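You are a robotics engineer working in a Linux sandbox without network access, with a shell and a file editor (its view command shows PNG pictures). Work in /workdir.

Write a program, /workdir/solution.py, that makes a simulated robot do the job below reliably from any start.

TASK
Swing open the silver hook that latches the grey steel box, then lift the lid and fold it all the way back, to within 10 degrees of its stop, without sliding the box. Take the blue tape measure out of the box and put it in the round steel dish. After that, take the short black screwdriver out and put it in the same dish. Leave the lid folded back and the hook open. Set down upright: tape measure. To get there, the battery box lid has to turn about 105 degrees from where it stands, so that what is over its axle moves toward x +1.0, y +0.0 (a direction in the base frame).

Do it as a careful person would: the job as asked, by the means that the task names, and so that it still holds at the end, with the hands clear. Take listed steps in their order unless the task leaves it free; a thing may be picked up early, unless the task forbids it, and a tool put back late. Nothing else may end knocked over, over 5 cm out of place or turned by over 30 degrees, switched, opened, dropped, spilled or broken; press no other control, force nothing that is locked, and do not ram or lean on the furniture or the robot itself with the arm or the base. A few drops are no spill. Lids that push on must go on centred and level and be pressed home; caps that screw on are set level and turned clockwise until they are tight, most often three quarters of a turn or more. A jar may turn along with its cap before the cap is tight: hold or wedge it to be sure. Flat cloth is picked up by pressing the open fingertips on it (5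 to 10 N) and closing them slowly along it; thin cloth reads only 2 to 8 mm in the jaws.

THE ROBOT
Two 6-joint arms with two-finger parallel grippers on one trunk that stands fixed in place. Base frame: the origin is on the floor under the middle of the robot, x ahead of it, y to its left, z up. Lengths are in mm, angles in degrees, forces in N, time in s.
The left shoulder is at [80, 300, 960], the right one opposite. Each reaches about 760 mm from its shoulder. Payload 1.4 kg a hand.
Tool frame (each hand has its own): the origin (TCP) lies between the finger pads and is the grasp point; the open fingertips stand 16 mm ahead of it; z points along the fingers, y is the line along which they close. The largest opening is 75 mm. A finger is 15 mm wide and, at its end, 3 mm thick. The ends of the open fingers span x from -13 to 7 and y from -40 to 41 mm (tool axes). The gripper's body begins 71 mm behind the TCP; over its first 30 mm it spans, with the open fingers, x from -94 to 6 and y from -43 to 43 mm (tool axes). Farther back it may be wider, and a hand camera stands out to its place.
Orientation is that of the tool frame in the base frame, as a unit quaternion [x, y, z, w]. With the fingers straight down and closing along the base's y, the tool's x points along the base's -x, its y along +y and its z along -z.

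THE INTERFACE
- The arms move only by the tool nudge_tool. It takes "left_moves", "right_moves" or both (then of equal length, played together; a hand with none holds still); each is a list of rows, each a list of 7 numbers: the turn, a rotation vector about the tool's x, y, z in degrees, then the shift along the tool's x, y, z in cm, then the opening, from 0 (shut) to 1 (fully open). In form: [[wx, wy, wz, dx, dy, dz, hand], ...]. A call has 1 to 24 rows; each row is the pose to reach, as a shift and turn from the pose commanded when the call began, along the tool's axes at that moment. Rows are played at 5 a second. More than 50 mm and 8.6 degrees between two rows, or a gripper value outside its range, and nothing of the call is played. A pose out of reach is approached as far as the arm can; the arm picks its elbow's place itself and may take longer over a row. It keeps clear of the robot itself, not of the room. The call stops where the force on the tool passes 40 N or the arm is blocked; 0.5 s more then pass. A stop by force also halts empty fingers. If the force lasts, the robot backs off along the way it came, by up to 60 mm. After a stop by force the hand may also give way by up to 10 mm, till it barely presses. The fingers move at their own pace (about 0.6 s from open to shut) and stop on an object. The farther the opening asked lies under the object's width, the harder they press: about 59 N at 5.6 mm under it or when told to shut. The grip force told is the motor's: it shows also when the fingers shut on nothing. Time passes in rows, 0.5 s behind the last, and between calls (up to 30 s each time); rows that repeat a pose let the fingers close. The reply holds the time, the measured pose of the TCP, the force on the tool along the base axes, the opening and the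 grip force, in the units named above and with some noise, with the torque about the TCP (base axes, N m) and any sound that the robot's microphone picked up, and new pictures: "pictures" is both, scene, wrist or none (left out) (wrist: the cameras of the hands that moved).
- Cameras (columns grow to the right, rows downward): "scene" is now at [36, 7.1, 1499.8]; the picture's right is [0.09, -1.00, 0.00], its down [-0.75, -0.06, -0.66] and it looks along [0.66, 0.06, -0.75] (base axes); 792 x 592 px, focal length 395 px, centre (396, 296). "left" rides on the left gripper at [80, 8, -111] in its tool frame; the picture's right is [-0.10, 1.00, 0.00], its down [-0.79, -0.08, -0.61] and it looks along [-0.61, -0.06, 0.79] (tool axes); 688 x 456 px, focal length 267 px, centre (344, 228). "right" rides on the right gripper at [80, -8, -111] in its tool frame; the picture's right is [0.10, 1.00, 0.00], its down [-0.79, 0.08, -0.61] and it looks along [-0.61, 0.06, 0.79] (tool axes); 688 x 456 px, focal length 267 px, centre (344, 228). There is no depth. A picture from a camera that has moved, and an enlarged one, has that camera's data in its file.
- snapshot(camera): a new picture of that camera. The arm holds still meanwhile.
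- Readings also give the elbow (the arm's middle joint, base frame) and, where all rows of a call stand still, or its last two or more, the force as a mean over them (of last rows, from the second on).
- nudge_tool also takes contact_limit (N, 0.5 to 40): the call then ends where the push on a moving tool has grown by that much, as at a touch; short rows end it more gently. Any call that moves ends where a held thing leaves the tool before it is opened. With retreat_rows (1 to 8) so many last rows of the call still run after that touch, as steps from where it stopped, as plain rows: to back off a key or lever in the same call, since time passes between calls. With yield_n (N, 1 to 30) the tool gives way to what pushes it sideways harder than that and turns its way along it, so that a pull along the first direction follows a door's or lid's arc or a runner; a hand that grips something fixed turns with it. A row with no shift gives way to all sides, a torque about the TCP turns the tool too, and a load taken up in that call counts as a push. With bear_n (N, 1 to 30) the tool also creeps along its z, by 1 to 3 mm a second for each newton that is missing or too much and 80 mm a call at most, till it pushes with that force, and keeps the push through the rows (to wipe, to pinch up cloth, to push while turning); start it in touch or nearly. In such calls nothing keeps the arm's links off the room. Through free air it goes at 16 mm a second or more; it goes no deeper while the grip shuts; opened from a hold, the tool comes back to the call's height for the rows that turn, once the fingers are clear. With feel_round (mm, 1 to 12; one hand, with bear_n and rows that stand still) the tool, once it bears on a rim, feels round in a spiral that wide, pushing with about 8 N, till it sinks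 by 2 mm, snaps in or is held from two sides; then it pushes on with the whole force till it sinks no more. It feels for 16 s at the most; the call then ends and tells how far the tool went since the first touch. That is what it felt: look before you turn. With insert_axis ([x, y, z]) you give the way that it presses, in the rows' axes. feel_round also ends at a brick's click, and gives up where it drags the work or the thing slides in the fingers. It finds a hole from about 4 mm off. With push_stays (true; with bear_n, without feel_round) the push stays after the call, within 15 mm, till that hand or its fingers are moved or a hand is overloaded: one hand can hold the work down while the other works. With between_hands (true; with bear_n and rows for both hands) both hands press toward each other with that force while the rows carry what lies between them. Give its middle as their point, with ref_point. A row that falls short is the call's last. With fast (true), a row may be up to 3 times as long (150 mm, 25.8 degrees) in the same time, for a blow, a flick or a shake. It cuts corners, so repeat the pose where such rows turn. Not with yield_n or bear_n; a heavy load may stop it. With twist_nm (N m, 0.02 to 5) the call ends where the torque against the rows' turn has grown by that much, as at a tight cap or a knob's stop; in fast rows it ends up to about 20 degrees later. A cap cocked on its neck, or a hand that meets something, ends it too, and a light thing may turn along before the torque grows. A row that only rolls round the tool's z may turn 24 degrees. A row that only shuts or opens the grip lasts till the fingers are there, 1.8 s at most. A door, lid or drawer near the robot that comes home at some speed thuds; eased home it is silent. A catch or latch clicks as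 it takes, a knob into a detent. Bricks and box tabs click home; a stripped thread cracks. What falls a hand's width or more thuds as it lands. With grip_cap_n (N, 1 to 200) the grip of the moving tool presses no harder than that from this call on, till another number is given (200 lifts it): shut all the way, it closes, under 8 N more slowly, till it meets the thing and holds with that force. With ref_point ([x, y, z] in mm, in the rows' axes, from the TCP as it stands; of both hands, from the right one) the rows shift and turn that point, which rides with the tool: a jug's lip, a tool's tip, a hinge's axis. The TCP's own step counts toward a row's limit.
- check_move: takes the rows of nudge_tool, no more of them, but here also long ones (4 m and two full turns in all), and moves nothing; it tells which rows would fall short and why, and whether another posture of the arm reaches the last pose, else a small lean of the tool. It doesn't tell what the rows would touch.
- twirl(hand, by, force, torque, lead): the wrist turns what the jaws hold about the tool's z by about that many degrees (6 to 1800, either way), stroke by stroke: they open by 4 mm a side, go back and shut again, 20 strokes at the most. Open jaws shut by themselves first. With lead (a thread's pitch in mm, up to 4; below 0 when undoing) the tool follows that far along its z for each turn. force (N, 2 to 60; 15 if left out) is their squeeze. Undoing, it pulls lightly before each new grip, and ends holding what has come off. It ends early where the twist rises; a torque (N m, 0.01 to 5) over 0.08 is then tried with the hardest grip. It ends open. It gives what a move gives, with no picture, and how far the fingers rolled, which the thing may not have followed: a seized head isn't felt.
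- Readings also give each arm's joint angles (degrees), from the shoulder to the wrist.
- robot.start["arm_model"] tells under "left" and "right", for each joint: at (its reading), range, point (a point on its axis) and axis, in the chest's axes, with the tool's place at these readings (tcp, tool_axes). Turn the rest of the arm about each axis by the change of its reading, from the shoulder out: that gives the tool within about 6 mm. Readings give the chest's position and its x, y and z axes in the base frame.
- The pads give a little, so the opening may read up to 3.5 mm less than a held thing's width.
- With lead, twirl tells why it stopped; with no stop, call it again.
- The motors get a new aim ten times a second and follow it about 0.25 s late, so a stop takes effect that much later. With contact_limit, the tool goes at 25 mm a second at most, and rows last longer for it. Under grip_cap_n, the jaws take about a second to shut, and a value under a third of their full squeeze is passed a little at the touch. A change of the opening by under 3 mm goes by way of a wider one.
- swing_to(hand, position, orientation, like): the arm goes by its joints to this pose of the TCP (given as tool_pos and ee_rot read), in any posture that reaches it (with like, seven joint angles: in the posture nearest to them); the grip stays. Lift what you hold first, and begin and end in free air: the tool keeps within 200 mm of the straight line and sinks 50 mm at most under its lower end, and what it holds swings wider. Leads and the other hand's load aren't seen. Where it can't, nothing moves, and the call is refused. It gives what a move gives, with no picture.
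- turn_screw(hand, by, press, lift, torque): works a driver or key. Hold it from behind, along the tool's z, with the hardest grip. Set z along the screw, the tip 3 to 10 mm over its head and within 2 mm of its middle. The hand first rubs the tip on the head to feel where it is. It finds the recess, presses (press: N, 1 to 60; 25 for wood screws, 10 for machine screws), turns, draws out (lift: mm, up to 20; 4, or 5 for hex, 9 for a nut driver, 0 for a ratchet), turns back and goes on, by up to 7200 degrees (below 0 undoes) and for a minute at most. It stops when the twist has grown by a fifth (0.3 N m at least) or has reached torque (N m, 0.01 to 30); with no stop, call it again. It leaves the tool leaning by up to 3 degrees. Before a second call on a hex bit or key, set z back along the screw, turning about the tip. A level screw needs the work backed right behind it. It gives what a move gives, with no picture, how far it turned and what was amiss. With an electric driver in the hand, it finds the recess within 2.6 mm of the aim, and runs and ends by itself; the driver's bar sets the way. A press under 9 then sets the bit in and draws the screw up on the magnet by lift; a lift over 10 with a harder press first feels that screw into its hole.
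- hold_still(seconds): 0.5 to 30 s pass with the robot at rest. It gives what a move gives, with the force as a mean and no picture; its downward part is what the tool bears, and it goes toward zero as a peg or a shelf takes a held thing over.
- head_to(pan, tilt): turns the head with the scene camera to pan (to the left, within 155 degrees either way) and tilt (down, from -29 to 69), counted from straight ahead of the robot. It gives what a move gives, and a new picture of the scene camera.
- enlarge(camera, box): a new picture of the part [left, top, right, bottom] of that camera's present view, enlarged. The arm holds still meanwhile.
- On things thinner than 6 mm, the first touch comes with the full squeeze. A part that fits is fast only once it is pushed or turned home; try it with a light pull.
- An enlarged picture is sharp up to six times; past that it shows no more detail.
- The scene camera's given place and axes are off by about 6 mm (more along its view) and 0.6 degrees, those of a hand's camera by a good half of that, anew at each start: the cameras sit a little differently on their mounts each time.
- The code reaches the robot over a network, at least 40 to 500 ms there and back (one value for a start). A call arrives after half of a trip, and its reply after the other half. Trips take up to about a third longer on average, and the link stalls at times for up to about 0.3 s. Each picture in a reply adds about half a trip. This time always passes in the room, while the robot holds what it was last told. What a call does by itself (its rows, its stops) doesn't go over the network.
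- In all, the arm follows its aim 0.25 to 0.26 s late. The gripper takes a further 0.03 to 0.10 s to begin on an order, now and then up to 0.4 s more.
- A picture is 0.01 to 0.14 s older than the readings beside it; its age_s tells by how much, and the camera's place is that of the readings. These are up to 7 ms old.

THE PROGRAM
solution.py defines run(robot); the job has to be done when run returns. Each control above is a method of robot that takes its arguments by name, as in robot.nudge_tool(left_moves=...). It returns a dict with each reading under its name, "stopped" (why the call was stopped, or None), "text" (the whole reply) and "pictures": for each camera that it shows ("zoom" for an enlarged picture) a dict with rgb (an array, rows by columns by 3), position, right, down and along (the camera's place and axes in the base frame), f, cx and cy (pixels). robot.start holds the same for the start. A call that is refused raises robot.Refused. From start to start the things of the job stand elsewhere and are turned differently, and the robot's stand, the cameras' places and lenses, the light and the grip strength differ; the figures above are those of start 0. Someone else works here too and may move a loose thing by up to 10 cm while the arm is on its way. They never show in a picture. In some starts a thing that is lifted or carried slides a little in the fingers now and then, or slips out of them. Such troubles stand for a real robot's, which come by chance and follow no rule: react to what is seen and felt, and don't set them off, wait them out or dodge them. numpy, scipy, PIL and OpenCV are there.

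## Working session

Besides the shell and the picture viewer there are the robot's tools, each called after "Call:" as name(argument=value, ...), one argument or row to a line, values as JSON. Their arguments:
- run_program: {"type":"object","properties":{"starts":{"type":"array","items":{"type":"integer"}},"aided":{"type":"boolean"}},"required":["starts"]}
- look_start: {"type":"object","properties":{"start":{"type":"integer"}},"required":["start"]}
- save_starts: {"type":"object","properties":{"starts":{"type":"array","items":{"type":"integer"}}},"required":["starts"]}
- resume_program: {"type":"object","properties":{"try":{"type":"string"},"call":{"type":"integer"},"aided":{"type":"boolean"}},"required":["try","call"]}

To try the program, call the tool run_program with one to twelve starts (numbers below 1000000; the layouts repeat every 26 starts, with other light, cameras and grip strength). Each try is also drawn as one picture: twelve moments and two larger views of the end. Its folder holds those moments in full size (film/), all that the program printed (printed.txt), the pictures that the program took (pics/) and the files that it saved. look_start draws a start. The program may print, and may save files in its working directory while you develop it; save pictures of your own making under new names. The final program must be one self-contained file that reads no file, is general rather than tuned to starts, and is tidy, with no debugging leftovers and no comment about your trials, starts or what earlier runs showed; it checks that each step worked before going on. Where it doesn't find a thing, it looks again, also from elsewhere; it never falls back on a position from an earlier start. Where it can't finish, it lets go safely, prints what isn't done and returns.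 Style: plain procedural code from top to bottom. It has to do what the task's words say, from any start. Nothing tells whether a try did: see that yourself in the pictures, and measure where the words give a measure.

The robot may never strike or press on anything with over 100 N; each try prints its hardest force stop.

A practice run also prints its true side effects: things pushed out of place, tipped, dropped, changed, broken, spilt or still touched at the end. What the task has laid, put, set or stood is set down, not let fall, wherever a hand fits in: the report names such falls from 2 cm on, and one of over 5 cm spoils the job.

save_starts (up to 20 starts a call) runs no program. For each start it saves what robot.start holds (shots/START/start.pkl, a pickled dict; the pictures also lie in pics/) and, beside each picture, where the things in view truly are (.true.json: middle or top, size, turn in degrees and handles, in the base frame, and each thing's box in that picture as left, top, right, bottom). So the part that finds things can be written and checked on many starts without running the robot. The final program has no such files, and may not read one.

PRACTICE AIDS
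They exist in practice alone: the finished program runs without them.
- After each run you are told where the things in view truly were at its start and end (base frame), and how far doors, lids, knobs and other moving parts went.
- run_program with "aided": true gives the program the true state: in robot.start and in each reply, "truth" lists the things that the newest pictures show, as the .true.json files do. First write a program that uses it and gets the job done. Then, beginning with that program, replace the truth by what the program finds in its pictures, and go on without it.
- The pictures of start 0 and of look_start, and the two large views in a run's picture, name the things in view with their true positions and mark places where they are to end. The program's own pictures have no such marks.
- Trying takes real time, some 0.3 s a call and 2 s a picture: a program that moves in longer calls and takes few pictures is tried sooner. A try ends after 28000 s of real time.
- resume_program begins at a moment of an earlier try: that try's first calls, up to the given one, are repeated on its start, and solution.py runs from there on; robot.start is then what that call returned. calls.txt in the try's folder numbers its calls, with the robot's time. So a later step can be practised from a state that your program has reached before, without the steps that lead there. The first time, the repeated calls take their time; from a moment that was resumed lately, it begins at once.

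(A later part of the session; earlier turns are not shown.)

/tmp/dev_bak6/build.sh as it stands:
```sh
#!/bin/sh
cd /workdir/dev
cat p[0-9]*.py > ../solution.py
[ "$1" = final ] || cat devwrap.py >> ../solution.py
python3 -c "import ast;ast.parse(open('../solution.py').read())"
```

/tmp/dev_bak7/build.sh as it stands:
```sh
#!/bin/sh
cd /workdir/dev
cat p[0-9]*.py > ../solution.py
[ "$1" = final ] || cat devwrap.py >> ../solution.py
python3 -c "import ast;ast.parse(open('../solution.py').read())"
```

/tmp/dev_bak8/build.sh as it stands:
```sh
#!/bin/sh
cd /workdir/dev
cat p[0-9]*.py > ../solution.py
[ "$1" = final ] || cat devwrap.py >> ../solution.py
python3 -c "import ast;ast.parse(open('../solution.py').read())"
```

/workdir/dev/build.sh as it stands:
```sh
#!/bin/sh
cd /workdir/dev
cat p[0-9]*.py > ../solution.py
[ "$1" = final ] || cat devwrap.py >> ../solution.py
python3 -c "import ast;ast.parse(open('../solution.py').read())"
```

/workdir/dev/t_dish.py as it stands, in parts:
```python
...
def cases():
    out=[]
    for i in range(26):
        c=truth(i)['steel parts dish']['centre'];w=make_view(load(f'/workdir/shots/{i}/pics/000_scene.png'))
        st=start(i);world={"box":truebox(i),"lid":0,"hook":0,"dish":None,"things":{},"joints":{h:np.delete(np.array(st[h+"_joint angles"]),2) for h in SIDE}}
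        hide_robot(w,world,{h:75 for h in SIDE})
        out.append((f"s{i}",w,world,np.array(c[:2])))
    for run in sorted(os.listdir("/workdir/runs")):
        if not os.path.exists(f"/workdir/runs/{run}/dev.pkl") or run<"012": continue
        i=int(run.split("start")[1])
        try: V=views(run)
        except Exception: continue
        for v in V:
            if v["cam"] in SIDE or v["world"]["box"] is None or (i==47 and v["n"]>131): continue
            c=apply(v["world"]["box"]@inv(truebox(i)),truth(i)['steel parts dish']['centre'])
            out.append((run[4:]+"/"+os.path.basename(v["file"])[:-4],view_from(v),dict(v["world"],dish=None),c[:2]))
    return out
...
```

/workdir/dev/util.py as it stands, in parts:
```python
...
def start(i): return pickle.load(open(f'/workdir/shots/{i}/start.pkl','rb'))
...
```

View /tmp/hv.png

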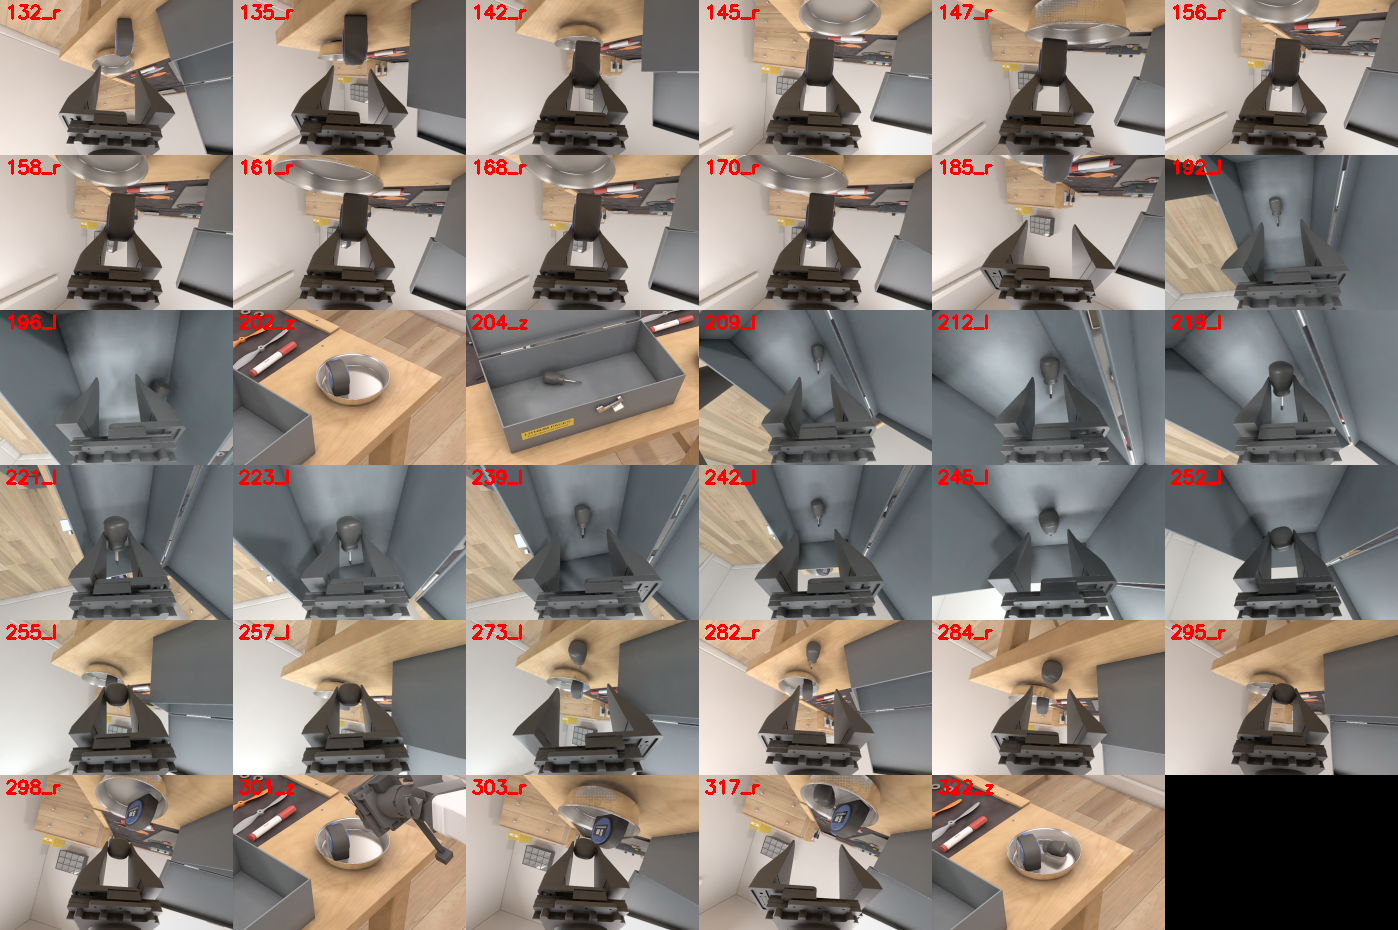

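```bash
cd /workdir/runs; for d in 026_* 027_*; do echo -n "${d#*start} $(wc -l < $d/calls.txt) "; ls $d/pics | grep png | sed 's/.*_//; s/left.png/L/; s/right.png/R/; s/scene.png//; s/zoom.png/z/' | tr -d '\n' | cut -c3-; done
```

```text
208 136 zzLLLLLzzzLLLLLLLLLLLLLzzz
235 141 zzRRRLLzzzRRRRRRRRRRRRzzz
262 156 zzLLLLLzzzLLLLLLLLzzLLLLLLLLLzzz
289 140 zzLLLRRzzzRRRRRRRRRRRRzzz
317 156 zzLLLRRzzzRRRRRRRRzzRRRRRRzzz
345 179 zzLLLLLLLzzzRRzzRRRRRRRRRRRRzzz
372 145 zzRRRRRzzzRRRRRRRRRRRRRRRzzz
400 139 zzLLLLLzzzRRRRRRRRRRRRzzz
429 191 zzRRRRRRRLLzzzRRRRRRRRRRRRRRRRRRRzzzzzz
457 158 zzLLLLLzzzRRzzRRRRRRRRRRRRzzz
484 182 zzLLLLLLLzzzRRRRRRRRzzLLLLLLLzzzzzz
512 178 zzLLLLLzzzLLLLLLLLLLLLRRRRRRzzz
552 148 zzRRRRRRRzzzRRRRRRRRRRRRzzz
583 138 zzLLLLLzzzRRRRRRRRRRRRzzz
612 182 zzRRRRRzzzRRzzRRRRRRRRRzzRRRRRRzzz
641 210 zzLLLLLzzzLLLLLLRRRRRRLLLLLLRRRRRRzzz
669 169 zzRRRLLzzzRRzzRRRRRRRRRRRRzzz
696 144 zzRRRRRzzzRRRRRRRRRRRRzzz
723 286 zzRRRRLLzzzLLLLLLRRRRRRRRRRRLLzzLLLLLLLLLLLLRRRRzRRzzz
750 142 zzLLLLLzzzzzzRRRRRRRRRRRRRzzz
777 139 zzLLLLLzzzLLLLLLLLLLLLzzz
804 144 zzLLLLLzzzRRRRRRRRRRRRzzz
831 152 zzRRRRRzzzRRRRRRRRzzRRRRRRRzzz
836 140 zzLLLLLLzzzRRRRRRRRRRRRRzzz
```

```bash
cd /workdir/dev; python - <<'E'
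import glob,cv2,numpy as np,os,re
rows=[]
for d in sorted(glob.glob('/workdir/runs/02[67]_*')):
    P=[p for p in sorted(glob.glob(d+'/pics/*.png')) if 'scene' not in p][2:]
    s="".join('z' if 'zoom' in p else 'H' for p in P)
    i0=s.index('zzz')
    for m in re.finditer('HHzzH',s):
        if m.start()>i0 and not d.endswith('723'):
            row=[]
            for p in (P[m.start()],P[m.start()+1],P[m.start()+3]):
                im=cv2.resize(cv2.imread(p),(240,160),interpolation=cv2.INTER_AREA);im=(255*(im/255.)**0.6).astype(np.uint8)
                cv2.putText(im,d[-3:]+":"+os.path.basename(p)[:3],(3,14),0,0.5,(0,0,255),2);row.append(im)
            rows.append(np.hstack(row))
while len(rows)%2: rows.append(0*rows[0])
cv2.imwrite('/tmp/hv.png',np.vstack([np.hstack(rows[k:k+2]) for k in range(0,len(rows),2)]))
E
```

```text
(no output)
```

View /tmp/hv.png

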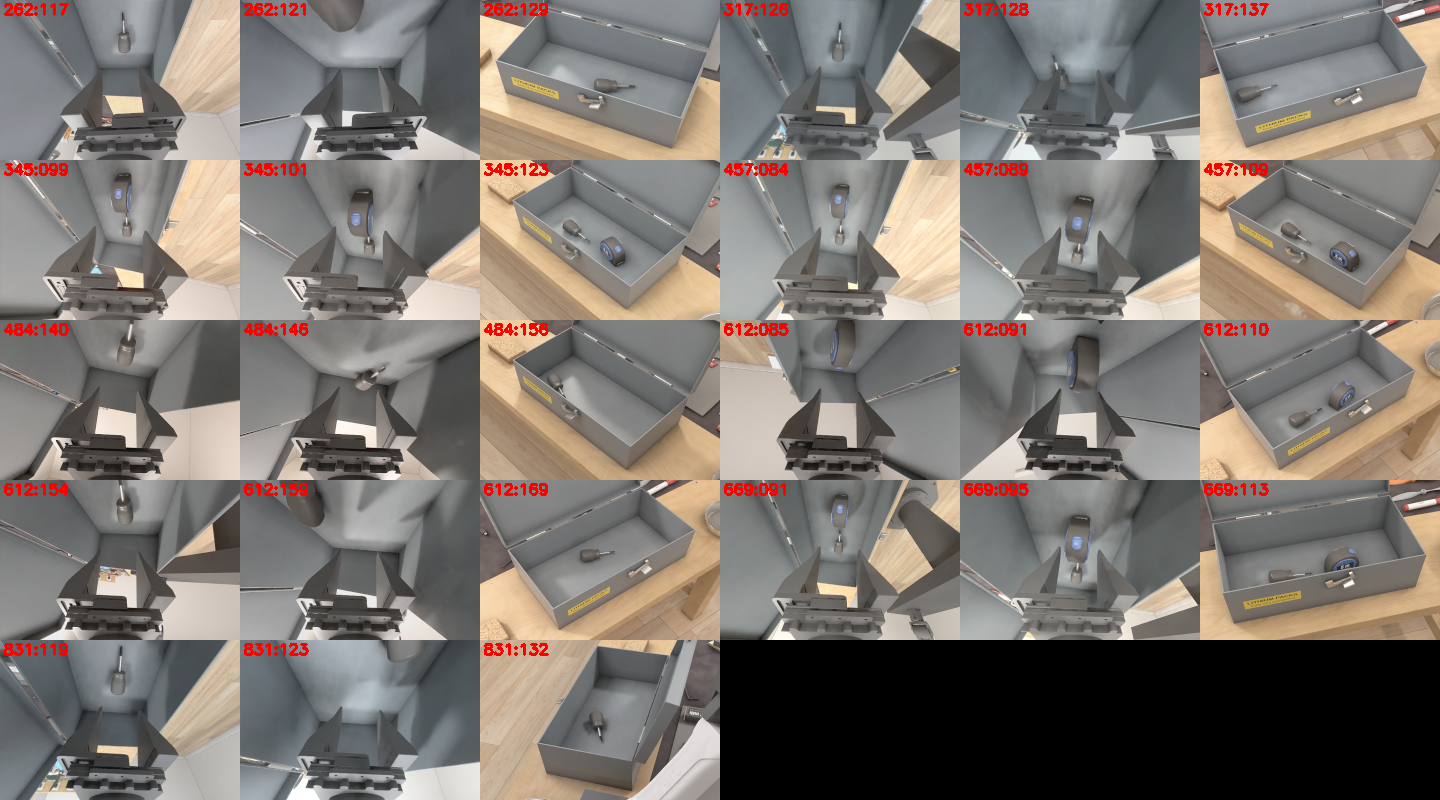

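```bash
cd /workdir/runs; for s in 026_start345 026_start457 027_start612 027_start669 026_start400; do python - $s <<'E'
import sys
L=[l.split() for l in open(sys.argv[1]+'/calls.txt')]
k=[i for i,l in enumerate(L) if l[3]=='enlarge'][4]
out=[]
for i in range(k+1,k+36):
    out.append("%s%.1f"%(L[i][3][0].upper() if L[i][3]!='nudge_tool' else '',float(L[i][1])-float(L[i-1][1])) if L[i][3]!='swing_to' else 'swing')
print(sys.argv[1][-3:],L[k][0]," ".join(out))
E
done
```

```text
345 73 14.1 6.4 4.8 4.8 S0.4 4.4 S0.3 2.4 1.0 1.0 1.0 1.6 2.2 2.3 1.7 2.4 2.0 swing 5.7 4.1 4.0 H1.8 H1.8 E0.5 H2.3 E0.5 10.6 6.3 4.4 4.4 S0.3 3.6 S0.3 2.2 1.3
457 61 11.4 6.1 4.4 4.4 S0.3 5.5 1.0 1.1 S0.3 2.5 1.0 1.0 2.3 2.0 2.8 1.8 2.0 3.8 swing 6.5 4.8 H1.8 H1.7 E0.5 H2.3 E0.5 7.9 6.9 5.2 S0.3 3.3 1.1 1.0 S0.4 1.9
612 62 15.8 5.2 4.7 4.7 S0.4 5.4 1.1 1.0 1.1 S0.4 2.8 1.0 1.7 2.5 2.3 1.8 2.1 2.3 swing 5.8 1.0 5.0 H1.6 H1.9 E0.5 H2.3 E0.6 8.9 4.9 4.5 4.5 S0.4 5.0 1.0 S0.5
669 67 14.0 4.9 5.1 S0.4 4.5 1.0 1.0 S0.4 2.5 1.1 1.9 2.3 2.5 1.9 2.0 2.1 swing 4.4 4.3 H1.7 H1.8 E0.5 H2.2 E0.6 8.7 5.1 5.1 S0.4 3.8 1.1 S0.4 2.4 1.1 1.6 2.1
400 60 12.9 8.1 4.9 4.8 S0.4 4.6 1.0 S0.3 2.1 1.1 1.6 1.0 1.7 2.2 2.0 S0.3 5.6 S0.4 4.5 S0.3 2.5 1.0 1.1 1.0 1.0 1.0 1.1 1.0 1.0 1.0 2.5 2.2 1.4 1.5 S0.4
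```

```bash
cd /workdir; cmp solution.py /tmp/final_v1.py && cp solution.py dev/final_v1.txt; cat > solution.py <<'E'
def run(robot):
    s = robot.start
    print(s.get("stopped"), {k: v for k, v in s.items() if "grip_width" in k or "tool_pos" in k})
    print([l for l in s["text"].split("\n") if "sound" in l.lower() or "heard" in l.lower()])
E
```

```text
(no output)
```

Call:
resume_program(
  try="026_start345",
  call=87,
)

```text
start 345: the program ran to its end; ended at 212 s after 0 calls; force stops 0; side effects: none; picture: runs/028_start345/film.png
truly, at the start (base frame, mm): battery box hook middle [491.0, 65.0, 880.0], turned to 0.0 degrees (shut 0.0, open 70.0); battery box lid middle [573.0, -5.0, 904.0], turned to -0.0 degrees (shut 0.0, open 105.0); tape measure middle [530.0, -35.0, 797.0], turned -135.0 degrees; dish top [263.0, -270.0, 774.0], turned 30.0 degrees; steel parts dish middle [263.0, -270.0, 781.0], turned 30.0 degrees; marker pen middle [444.0, -359.0, 769.0], turned -132.0 degrees; grey propeller middle [475.0, -404.0, 765.0], turned -129.0 degrees; orange propeller middle [521.0, -443.0, 765.0], turned -139.0 degrees; washer middle [487.0, -555.0, 761.0], turned -135.0 degrees; cell key middle [677.0, -199.0, 783.0], slid to -0.0 (shut 0.0, open 2.0); washer middle [521.0, -571.0, 761.0], turned -135.0 degrees; cell checker middle [687.0, -207.0, 773.0], turned -127.0 degrees; steel battery box middle [573.0, -7.0, 821.0], turned -135.0 degrees; charger's balance board middle [742.0, -339.0, 772.0], turned -145.0 degrees; balance board lead middle [740.0, -422.0, 770.0]; fireproof charging slab top [788.0, -301.0, 766.0], turned -135.0 degrees
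truly, at the end (base frame, mm): battery box hook middle [478.0, 52.0, 857.0], turned to 70.0 degrees (shut 0.0, open 70.0); battery box lid middle [678.0, -111.0, 980.0], turned to 105.0 degrees (shut 0.0, open 105.0); tape measure middle [524.0, -46.0, 797.0], turned -150.0 degrees; dish top [263.0, -270.0, 774.0], turned 30.0 degrees; stubby screwdriver middle [608.0, 42.0, 780.0], turned -135.0 degrees; steel parts dish middle [263.0, -270.0, 781.0], turned 30.0 degrees; steel battery box middle [573.0, -7.0, 821.0], turned -135.0 degrees; small battery middle [781.0, -117.0, 778.0], turned 133.0 degrees; battery lead middle [829.0, -201.0, 774.0]; grey propeller middle [475.0, -404.0, 765.0], turned -129.0 degrees; charger's balance board middle [742.0, -339.0, 772.0], turned -145.0 degrees; sanding block middle [799.0, 262.0, 775.0], turned -135.0 degrees; orange propeller middle [521.0, -443.0, 765.0], turned -139.0 degrees
truly, parts that move: battery box hook turns from 0 (shut) to 70 (open) degrees: 0 at the start, 0 to 70 on the way, 70 at the end; battery box lid turns from 0 (shut) to 105 (open) degrees: -0 at the start, -0 to 105 on the way, 105 at the end; cell key slides from 0 (shut) to 2 (open) mm: -0 at the start, -0 to -0 on the way, -0 at the end
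stopped in row 7 (right hand): the held thing left the tool; the commanded pose is now the measured one {'left_tool_pos': [-293.1, 598.8, 1059.0], 'left_grip_width': 0.1, 'right_tool_pos': [513.7, -22.6, 907.7], 'right_grip_width': 0.2}
[]
```

Call:
resume_program(
  try="026_start457",
  call=76,
)

```text
start 457: the program ran to its end; ended at 194 s after 0 calls; force stops 0; side effects: tape measure was let fall 4 cm into its place; picture: runs/029_start457/film.png
truly, at the start (base frame, mm): battery box hook middle [491.0, -6.0, 880.0], turned to 0.0 degrees (shut 0.0, open 70.0); battery box lid middle [573.0, -76.0, 904.0], turned to -0.0 degrees (shut 0.0, open 105.0); dish top [293.0, -332.0, 774.0], turned -41.0 degrees; steel parts dish middle [293.0, -332.0, 781.0], turned -41.0 degrees; marker pen middle [444.0, -430.0, 769.0], turned -132.0 degrees; grey propeller middle [475.0, -475.0, 765.0], turned -129.0 degrees; orange propeller middle [521.0, -514.0, 765.0], turned -139.0 degrees; steel battery box middle [573.0, -78.0, 821.0], turned -135.0 degrees; cell checker middle [687.0, -277.0, 773.0], turned -127.0 degrees; washer middle [619.0, -481.0, 761.0], turned -135.0 degrees; washer middle [487.0, -626.0, 761.0], turned -135.0 degrees; charger's balance board middle [742.0, -409.0, 772.0], turned -145.0 degrees; washer middle [521.0, -641.0, 761.0], turned -135.0 degrees; small battery middle [781.0, -187.0, 778.0], turned 133.0 degrees; fireproof charging slab top [788.0, -371.0, 766.0], turned -135.0 degrees; sanding block middle [799.0, 191.0, 775.0], turned -135.0 degrees
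truly, at the end (base frame, mm): battery box hook middle [478.0, -19.0, 857.0], turned to 69.3 degrees (shut 0.0, open 70.0); battery box lid middle [678.0, -181.0, 980.0], turned to 105.0 degrees (shut 0.0, open 105.0); tape measure middle [519.0, -134.0, 797.0], turned -146.0 degrees; stubby screwdriver middle [608.0, -28.0, 780.0], turned -135.0 degrees; steel parts dish middle [293.0, -332.0, 781.0], turned -41.0 degrees; steel battery box middle [573.0, -78.0, 821.0], turned -135.0 degrees; small battery middle [781.0, -187.0, 778.0], turned 133.0 degrees; marker pen middle [444.0, -430.0, 769.0], turned -132.0 degrees; grey propeller middle [475.0, -475.0, 765.0], turned -129.0 degrees; sanding block middle [799.0, 191.0, 775.0], turned -135.0 degrees; orange propeller middle [521.0, -514.0, 765.0], turned -139.0 degrees
truly, parts that move: battery box hook turns from 0 (shut) to 70 (open) degrees: 0 at the start, 0 to 69.3 on the way, 69.3 at the end; battery box lid turns from 0 (shut) to 105 (open) degrees: -0 at the start, -0 to 105 on the way, 105 at the end
None {'left_tool_pos': [-293.9, 597.0, 1059.6], 'left_grip_width': 0.0, 'right_tool_pos': [514.0, -96.2, 892.2], 'right_grip_width': 14.7}
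[]
```

Call:
resume_program(
  try="027_start612",
  call=77,
)

```text
start 612: the program ran to its end; ended at 201 s after 0 calls; force stops 0; side effects: none; picture: runs/030_start612/film.png
truly, at the start (base frame, mm): battery box hook middle [430.0, -4.0, 880.0], turned to 0.0 degrees (shut 0.0, open 70.0); battery box lid middle [500.0, 78.0, 904.0], turned to -0.0 degrees (shut 0.0, open 105.0); dish top [706.0, -248.0, 774.0], turned -56.0 degrees; steel parts dish middle [706.0, -248.0, 781.0], turned -56.0 degrees; sanding block middle [233.0, 304.0, 775.0], turned -45.0 degrees; 4 mm hex key middle [491.0, 329.0, 762.0], turned -25.0 degrees; big battery middle [396.0, 566.0, 781.0], turned -167.0 degrees; steel battery box middle [502.0, 78.0, 821.0], turned -45.0 degrees; logger's USB plug middle [570.0, 430.0, 764.0], turned 141.0 degrees; small battery middle [612.0, 286.0, 778.0], turned -137.0 degrees; black propeller middle [288.0, 646.0, 874.0], turned -89.0 degrees; battery lead middle [518.0, 595.0, 774.0]; battery lead middle [513.0, 600.0, 774.0]; controller board middle [426.0, 642.0, 784.0], turned 16.0 degrees; thrust stand middle [412.0, 673.0, 825.0], turned -45.0 degrees; big battery's balance plug middle [519.0, 623.0, 772.0], turned -54.0 degrees
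truly, at the end (base frame, mm): battery box hook middle [443.0, -17.0, 857.0], turned to 70.0 degrees (shut 0.0, open 70.0); battery box lid middle [606.0, 183.0, 980.0], turned to 105.0 degrees (shut 0.0, open 105.0); tape measure middle [524.0, 33.0, 797.0], turned -32.0 degrees; dish top [706.0, -248.0, 774.0], turned -56.0 degrees; stubby screwdriver middle [453.0, 113.0, 780.0], turned -45.0 degrees; steel parts dish middle [706.0, -248.0, 781.0], turned -56.0 degrees; steel battery box middle [502.0, 78.0, 821.0], turned -45.0 degrees; small battery middle [612.0, 286.0, 778.0], turned -137.0 degrees; 4 mm hex key middle [491.0, 329.0, 762.0], turned -25.0 degrees; marker pen middle [854.0, -51.0, 769.0], turned -42.0 degrees; sanding block middle [233.0, 304.0, 775.0], turned -45.0 degrees; grey propeller middle [899.0, -20.0, 765.0], turned -39.0 degrees; logger's USB plug middle [570.0, 430.0, 764.0], turned 141.0 degrees
truly, parts that move: battery box hook turns from 0 (shut) to 70 (open) degrees: 0 at the start, 0 to 70 on the way, 70 at the end; battery box lid turns from 0 (shut) to 105 (open) degrees: -0 at the start, -0 to 105 on the way, 105 at the end
stopped in row 5 (right hand): the held thing left the tool; the commanded pose is now the measured one {'left_tool_pos': [-289.4, 596.1, 1063.1], 'left_grip_width': 75.0, 'right_tool_pos': [504.3, 50.5, 910.8], 'right_grip_width': 0.0}
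[]
```

Call:
resume_program(
  try="027_start669",
  call=80,
)

```text
start 669: the program ran to its end; ended at 205 s after 0 calls; force stops 0; side effects: tape measure was let fall 2 cm into its place; picture: runs/031_start669/film.png
truly, at the start (base frame, mm): battery box hook middle [451.0, -157.0, 880.0], turned to 0.0 degrees (shut 0.0, open 70.0); battery box lid middle [558.0, -149.0, 904.0], turned to -0.0 degrees (shut 0.0, open 105.0); dish top [514.0, -518.0, 774.0], turned -150.0 degrees; steel parts dish middle [514.0, -518.0, 781.0], turned -150.0 degrees; sanding block middle [530.0, 200.0, 775.0], turned -90.0 degrees; steel battery box middle [560.0, -150.0, 821.0], turned -90.0 degrees; marker pen middle [718.0, -490.0, 769.0], turned -87.0 degrees; cell checker middle [782.0, -210.0, 773.0], turned -82.0 degrees; black propeller middle [811.0, 403.0, 874.0], turned -134.0 degrees; motor bell middle [827.0, 387.0, 874.0], turned to 0.0 degrees (shut 0.0, open 360.0)
truly, at the end (base frame, mm): battery box hook middle [451.0, -176.0, 857.0], turned to 70.0 degrees (shut 0.0, open 70.0); battery box lid middle [708.0, -149.0, 980.0], turned to 105.0 degrees (shut 0.0, open 105.0); tape measure middle [544.0, -198.0, 797.0], turned -87.0 degrees; stubby screwdriver middle [550.0, -90.0, 780.0], turned -90.0 degrees; steel battery box middle [560.0, -150.0, 821.0], turned -90.0 degrees; cell checker middle [782.0, -210.0, 773.0], turned -82.0 degrees; small battery middle [785.0, -80.0, 778.0], turned 178.0 degrees; small battery's balance plug middle [896.0, -56.0, 769.0], turned -80.0 degrees; small battery's power plug middle [934.0, -112.0, 770.0], turned 80.0 degrees; sanding block middle [530.0, 200.0, 775.0], turned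 -90.0 degrees
truly, parts that move: battery box hook turns from 0 (shut) to 70 (open) degrees: 0 at the start, 0 to 70 on the way, 70 at the end; battery box lid turns from 0 (shut) to 105 (open) degrees: -0 at the start, -0 to 105 on the way, 105 at the end; motor bell turns from 0 (shut) to 360 (open) degrees: 0 at the start, 0 to 0 on the way, 0 at the end
stopped in row 5 (right hand): the held thing left the tool; the commanded pose is now the measured one {'left_tool_pos': [-293.8, 595.3, 1064.1], 'left_grip_width': 0.0, 'right_tool_pos': [540.5, -204.3, 896.8], 'right_grip_width': 0.0}
[]
```

```bash
cd /workdir/dev; ./build.sh final; md5sum ../solution.py
```

```text
d554f56c44c8f0bb7f4834c2df0c4460  ../solution.py
```

```bash
cd /workdir/dev; python - <<'E'
import glob,cv2,numpy as np,os
rows=[]
for d in ("026_start429","026_start512","026_start372","026_start262"):
    P=[p for p in sorted(glob.glob('/workdir/runs/'+d+'/pics/*.png')) if 'scene' not in p][2:]
    s="".join('z' if 'zoom' in p else 'H' for p in P)
    P=[p for p in P[s.index('zzz'):] if 'zoom' not in p][-20:]
    ims=[]
    for p in P:
        im=cv2.resize(cv2.imread(p),(150,100),interpolation=cv2.INTER_AREA);im=(255*(im/255.)**0.6).astype(np.uint8)
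        cv2.putText(im,d[-3:]+":"+os.path.basename(p)[:5],(2,11),0,0.4,(0,0,255),1);ims.append(im)
    while len(ims)<20: ims.append(0*ims[0])
    rows+=[np.hstack(ims[:10]),np.hstack(ims[10:])]
cv2.imwrite('/tmp/hv.png',np.vstack(rows))
E
cd ../runs; for d in 026_* 027_*; do echo -n "${d#*start}:$(grep -c swing_to $d/calls.txt) "; done; echo; cmp 027_start836/solution.py ../solution.py && echo same
```

```text
208:2 235:2 262:2 289:2 317:2 345:3 372:2 400:2 429:4 457:3 484:2 512:2 552:2 583:2 612:3 641:2 669:3 696:2 723:2 750:2 777:2 804:2 831:2 836:2 
same
```

View /tmp/hv.png

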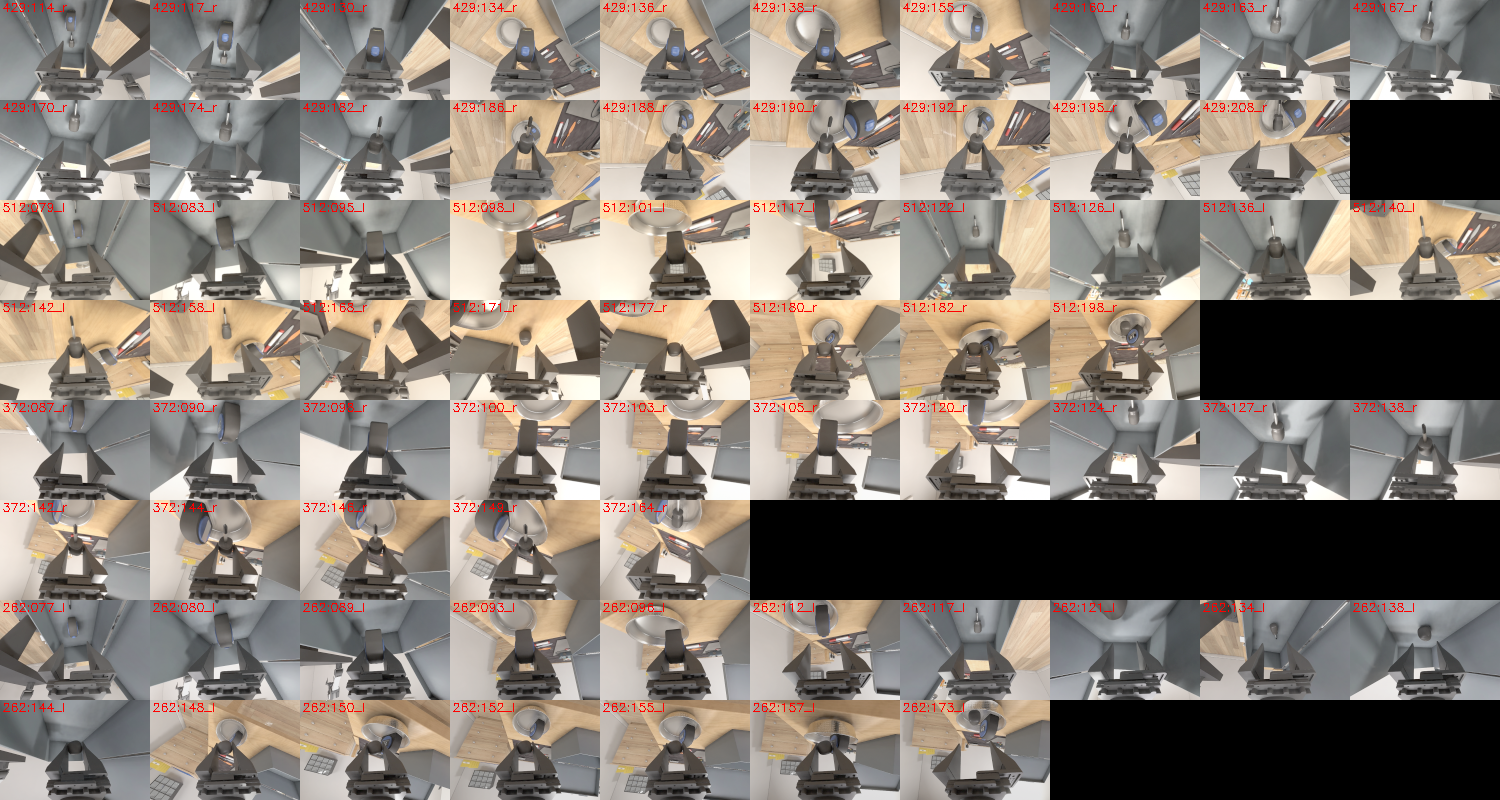

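```bash
cd /workdir/runs; grep -n -B4 -A1 swing_to 026_start429/calls.txt | tail -14; grep -h -B2 -A1 "was blocked" 0[12]*_start*/log.txt | cut -c1-230 | tail -16; grep -l "was blocked" 0[12]*_start*/log.txt
```

```text
--
12-12 35.7 s head_to
13-13 37.7 s head_to
14-14 38.3 s enlarge
15-15 40.8 s nudge_tool
16:16 42.0 s swing_to
17-17 46.4 s nudge_tool
--
83-83 199.8 s enlarge
84-84 202.2 s head_to
85-85 202.8 s enlarge
86-86 218.0 s nudge_tool
87:87 219.1 s swing_to
88-88 223.3 s nudge_tool
[68 164s] TEXT stops so far: 1
[68 164s] TEXT stopped in row 1 (right hand): the arm was blocked; the commanded pose is now the measured one
[68 164s] TEXT STOP nudge_tool 'stopped in row 1 (right hand): the arm was blocked; the commanded pose is now the measured one' right joints allow a turn about the tool's z of: [120.0, -120.0] | stops so far: 1 | stopped in row 1 
[68 164s] set_fingers<take_hold r at [-795.2 -618.7 1047.1] lag [-0.3 -0.3 -2.4] F [0.5 0.1 0.6] w 57.8 STOPPED
--
[128 348s] sweep<travel l at [-800.2  592.7 1063.9] lag [ 1.3  0.7 -1.3] F [-6.8  7.2  6.6] w 74.7 
[129 349s] TEXT stops so far: 2
[129 349s] TEXT stopped in row 1 (right hand): the arm was blocked; the commanded pose is now the measured one
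[129 349s] TEXT STOP nudge_tool 'stopped in row 1 (right hand): the arm was blocked; the commanded pose is now the measured one' right joints allow a turn about the tool's z of: [120.0, -120.0] | stops so far: 2 | stopped in row 1
[129 349s] set_fingers<take_hold r at [-804.5 -612.6 1055.5] lag [-0.5 -1.  -0.6] F [ 0.1  0.4 -0.1] w 75.3 STOPPED
--
[164 451s] sweep<travel l at [-801.6  591.1 1062.5] lag [ 0.   0.9 -2.6] F [ 0.5  0.2 -0.1] w 74.7 
[165 453s] TEXT stops so far: 3
[165 453s] TEXT stopped in row 1 (right hand): the arm was blocked; the commanded pose is now the measured one
[165 453s] TEXT STOP nudge_tool 'stopped in row 1 (right hand): the arm was blocked; the commanded pose is now the measured one' right joints allow a turn about the tool's z of: [120.0, -120.0] | stops so far: 3 | stopped in row 1
[165 453s] set_fingers<take_hold r at [-803.3 -611.9 1058.8] lag [0.3 0.5 2.1] F [-1.1 -1.3  1.4] w 75.3 STOPPED
013_start39/log.txt
019_start117/log.txt
020_start117/log.txt
024_start39/log.txt
```

```bash
cd /workdir; cat > solution.py <<'E'
def run(robot):
    s = robot.start
    print(s["text"])
    for pan, tilt in ((-130, 40), (-90, 30)):
        robot.head_to(pan=pan, tilt=tilt)
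    for k in range(2):
        r = robot.nudge_tool(right_moves=[[0, 0, 0, 0, 0, 0, 0.77]], pictures="none")
        print(r["stopped"], r["right_tool_pos"], r["right_ft_force"], r["right_joint angles"], r["right_grip_width"])
E
```

```text
(no output)
```

Call:
resume_program(
  try="026_start429",
  call=86,
)

```text
start 429: the program ran to its end; ended at 222 s after 4 calls; force stops 0; side effects: none; picture: runs/032_start429/film.png
truly, at the start (base frame, mm): battery box hook middle [401.0, -7.0, 880.0], turned to 0.0 degrees (shut 0.0, open 70.0); battery box lid middle [508.0, 1.0, 904.0], turned to -0.0 degrees (shut 0.0, open 105.0); dish top [443.0, -365.0, 774.0], turned 55.0 degrees; steel parts dish middle [443.0, -365.0, 781.0], turned 55.0 degrees; sanding block middle [480.0, 350.0, 775.0], turned -90.0 degrees; marker pen middle [668.0, -340.0, 769.0], turned -87.0 degrees; 4 mm hex key middle [680.0, 185.0, 762.0], turned -70.0 degrees; steel battery box middle [510.0, 0.0, 821.0], turned -90.0 degrees; grey propeller middle [722.0, -350.0, 765.0], turned -84.0 degrees; orange propeller middle [782.0, -345.0, 765.0], turned -94.0 degrees; big battery middle [780.0, 420.0, 781.0], turned 148.0 degrees; small battery middle [735.0, 70.0, 778.0], turned 178.0 degrees; cell checker middle [732.0, -60.0, 773.0], turned -82.0 degrees; spinner nut middle [752.0, 561.0, 874.0], turned -134.0 degrees; black propeller middle [761.0, 553.0, 874.0], turned -134.0 degrees
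truly, at the end (base frame, mm): battery box lid middle [658.0, 1.0, 980.0], turned to 105.0 degrees (shut 0.0, open 105.0); dish top [443.0, -365.0, 774.0], turned 55.0 degrees; steel parts dish middle [443.0, -365.0, 781.0], turned 55.0 degrees
truly, parts that move: battery box hook turns from 0 (shut) to 70 (open) degrees: 0 at the start, 0 to 70 on the way, 70 at the end; battery box lid turns from 0 (shut) to 105 (open) degrees: -0 at the start, -0 to 105 on the way, 105 at the end; motor bell turns from 0 (shut) to 360 (open) degrees: 0 at the start, 0 to 0 on the way, 0 at the end
time: 213.4
left_tool_pos: [-291.4, 596.5, 1064.5]
left_ee_rot: [0.914, -0.335, -0.215, -0.075]
left_ft_force: [-0.4, 0.3, -0.2]
left_mean force: [2.72, -2.12, -2.27]
left_torque: [-0.01, -0.01, -0.03]
left_grip_width: 0.0
left_gripper_force: 39.8
left_joint angles: [-139.7, 35.5, 0.0, 38.7, 79.6, 90.3, -0.1]
left_elbow: [-71.0, 414.0, 1177.2]
right_tool_pos: [-291.6, -596.4, 1060.9]
right_ee_rot: [0.917, 0.333, -0.208, 0.075]
right_ft_force: [-0.1, -0.8, 0.5]
right_mean force: [-1.52, -2.29, 1.38]
right_torque: [0.0, 0.03, 0.0]
right_grip_width: 58.4
right_gripper_force: 0.0
right_joint angles: [-139.9, 36.1, 0.0, 38.4, 79.9, 90.1, 0.2]
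right_elbow: [-76.2, -414.7, 1170.5]
right joints allow a turn about the tool's z of: [120.0, -120.0]
chest position: [-0.0, 0.1, 960.0]
chest axes: [[1.0, 0.0, 0.0], [0.0, 1.0, 0.0], [0.0, 0.0, 1.0]]
head pan, tilt: [-0.7, 54.8]
stops so far: 1
stopped in row 1 (right hand): the arm was blocked; the commanded pose is now the measured one
stopped in row 1 (right hand): the arm was blocked; the commanded pose is now the measured one [-291.6, -596.3, 1060.9] [0.0, 0.3, 1.1] [-139.9, 36.1, 0.0, 38.4, 79.9, 90.1, 0.2] 58.4
stopped in row 1 (right hand): the arm was blocked; the commanded pose is now the measured one [-291.6, -596.3, 1060.8] [0.1, -0.5, 0.2] [-139.9, 36.1, 0.0, 38.4, 79.9, 90.1, 0.2] 58.4
```

```bash
cd /workdir/dev; ./build.sh final; md5sum ../solution.py; d=$(ls -d ../runs/032_*); ls $d/pics | tail -6; python - <<'E'
import glob,cv2,numpy as np
P=sorted(glob.glob('/workdir/runs/032_*/pics/*scene.png'))[-2:]
cv2.imwrite('/tmp/hv.png',np.hstack([cv2.imread(p) for p in P]))
E
```

```text
d554f56c44c8f0bb7f4834c2df0c4460  ../solution.py
114_scene.json
114_scene.png
115_scene.json
115_scene.png
```

View /tmp/hv.png

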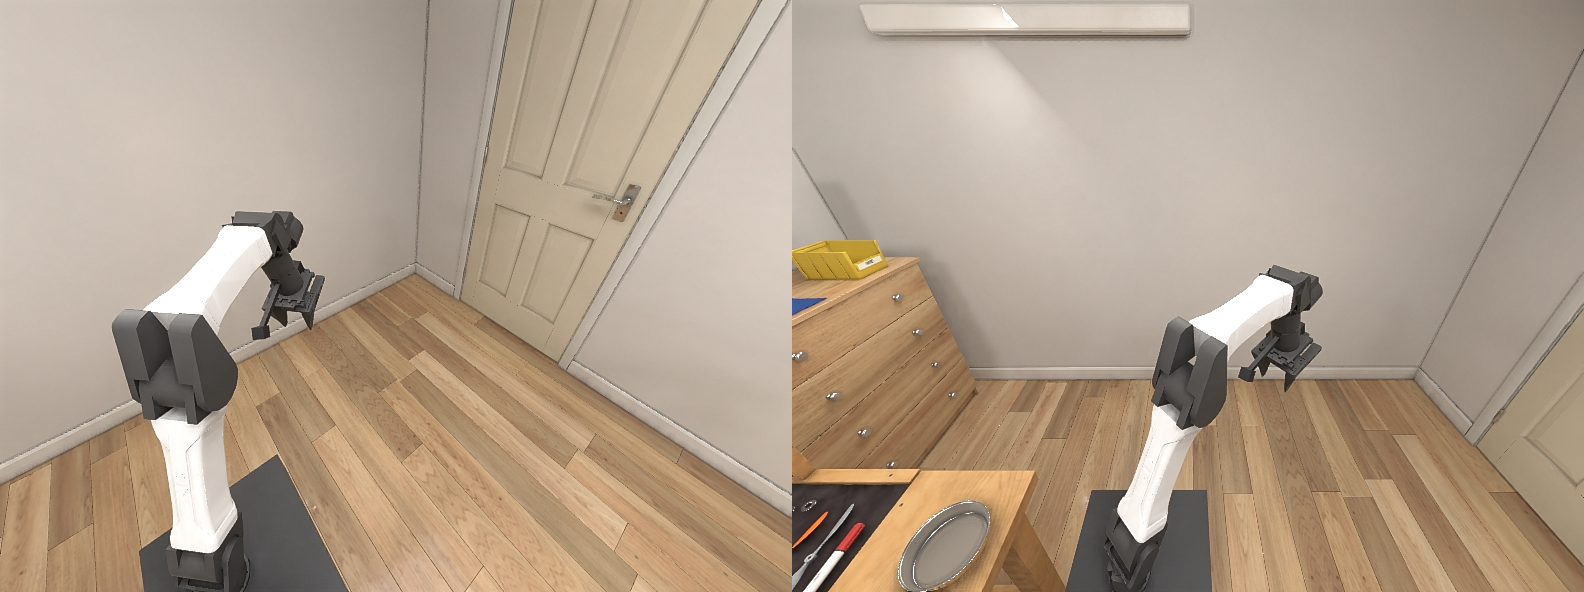

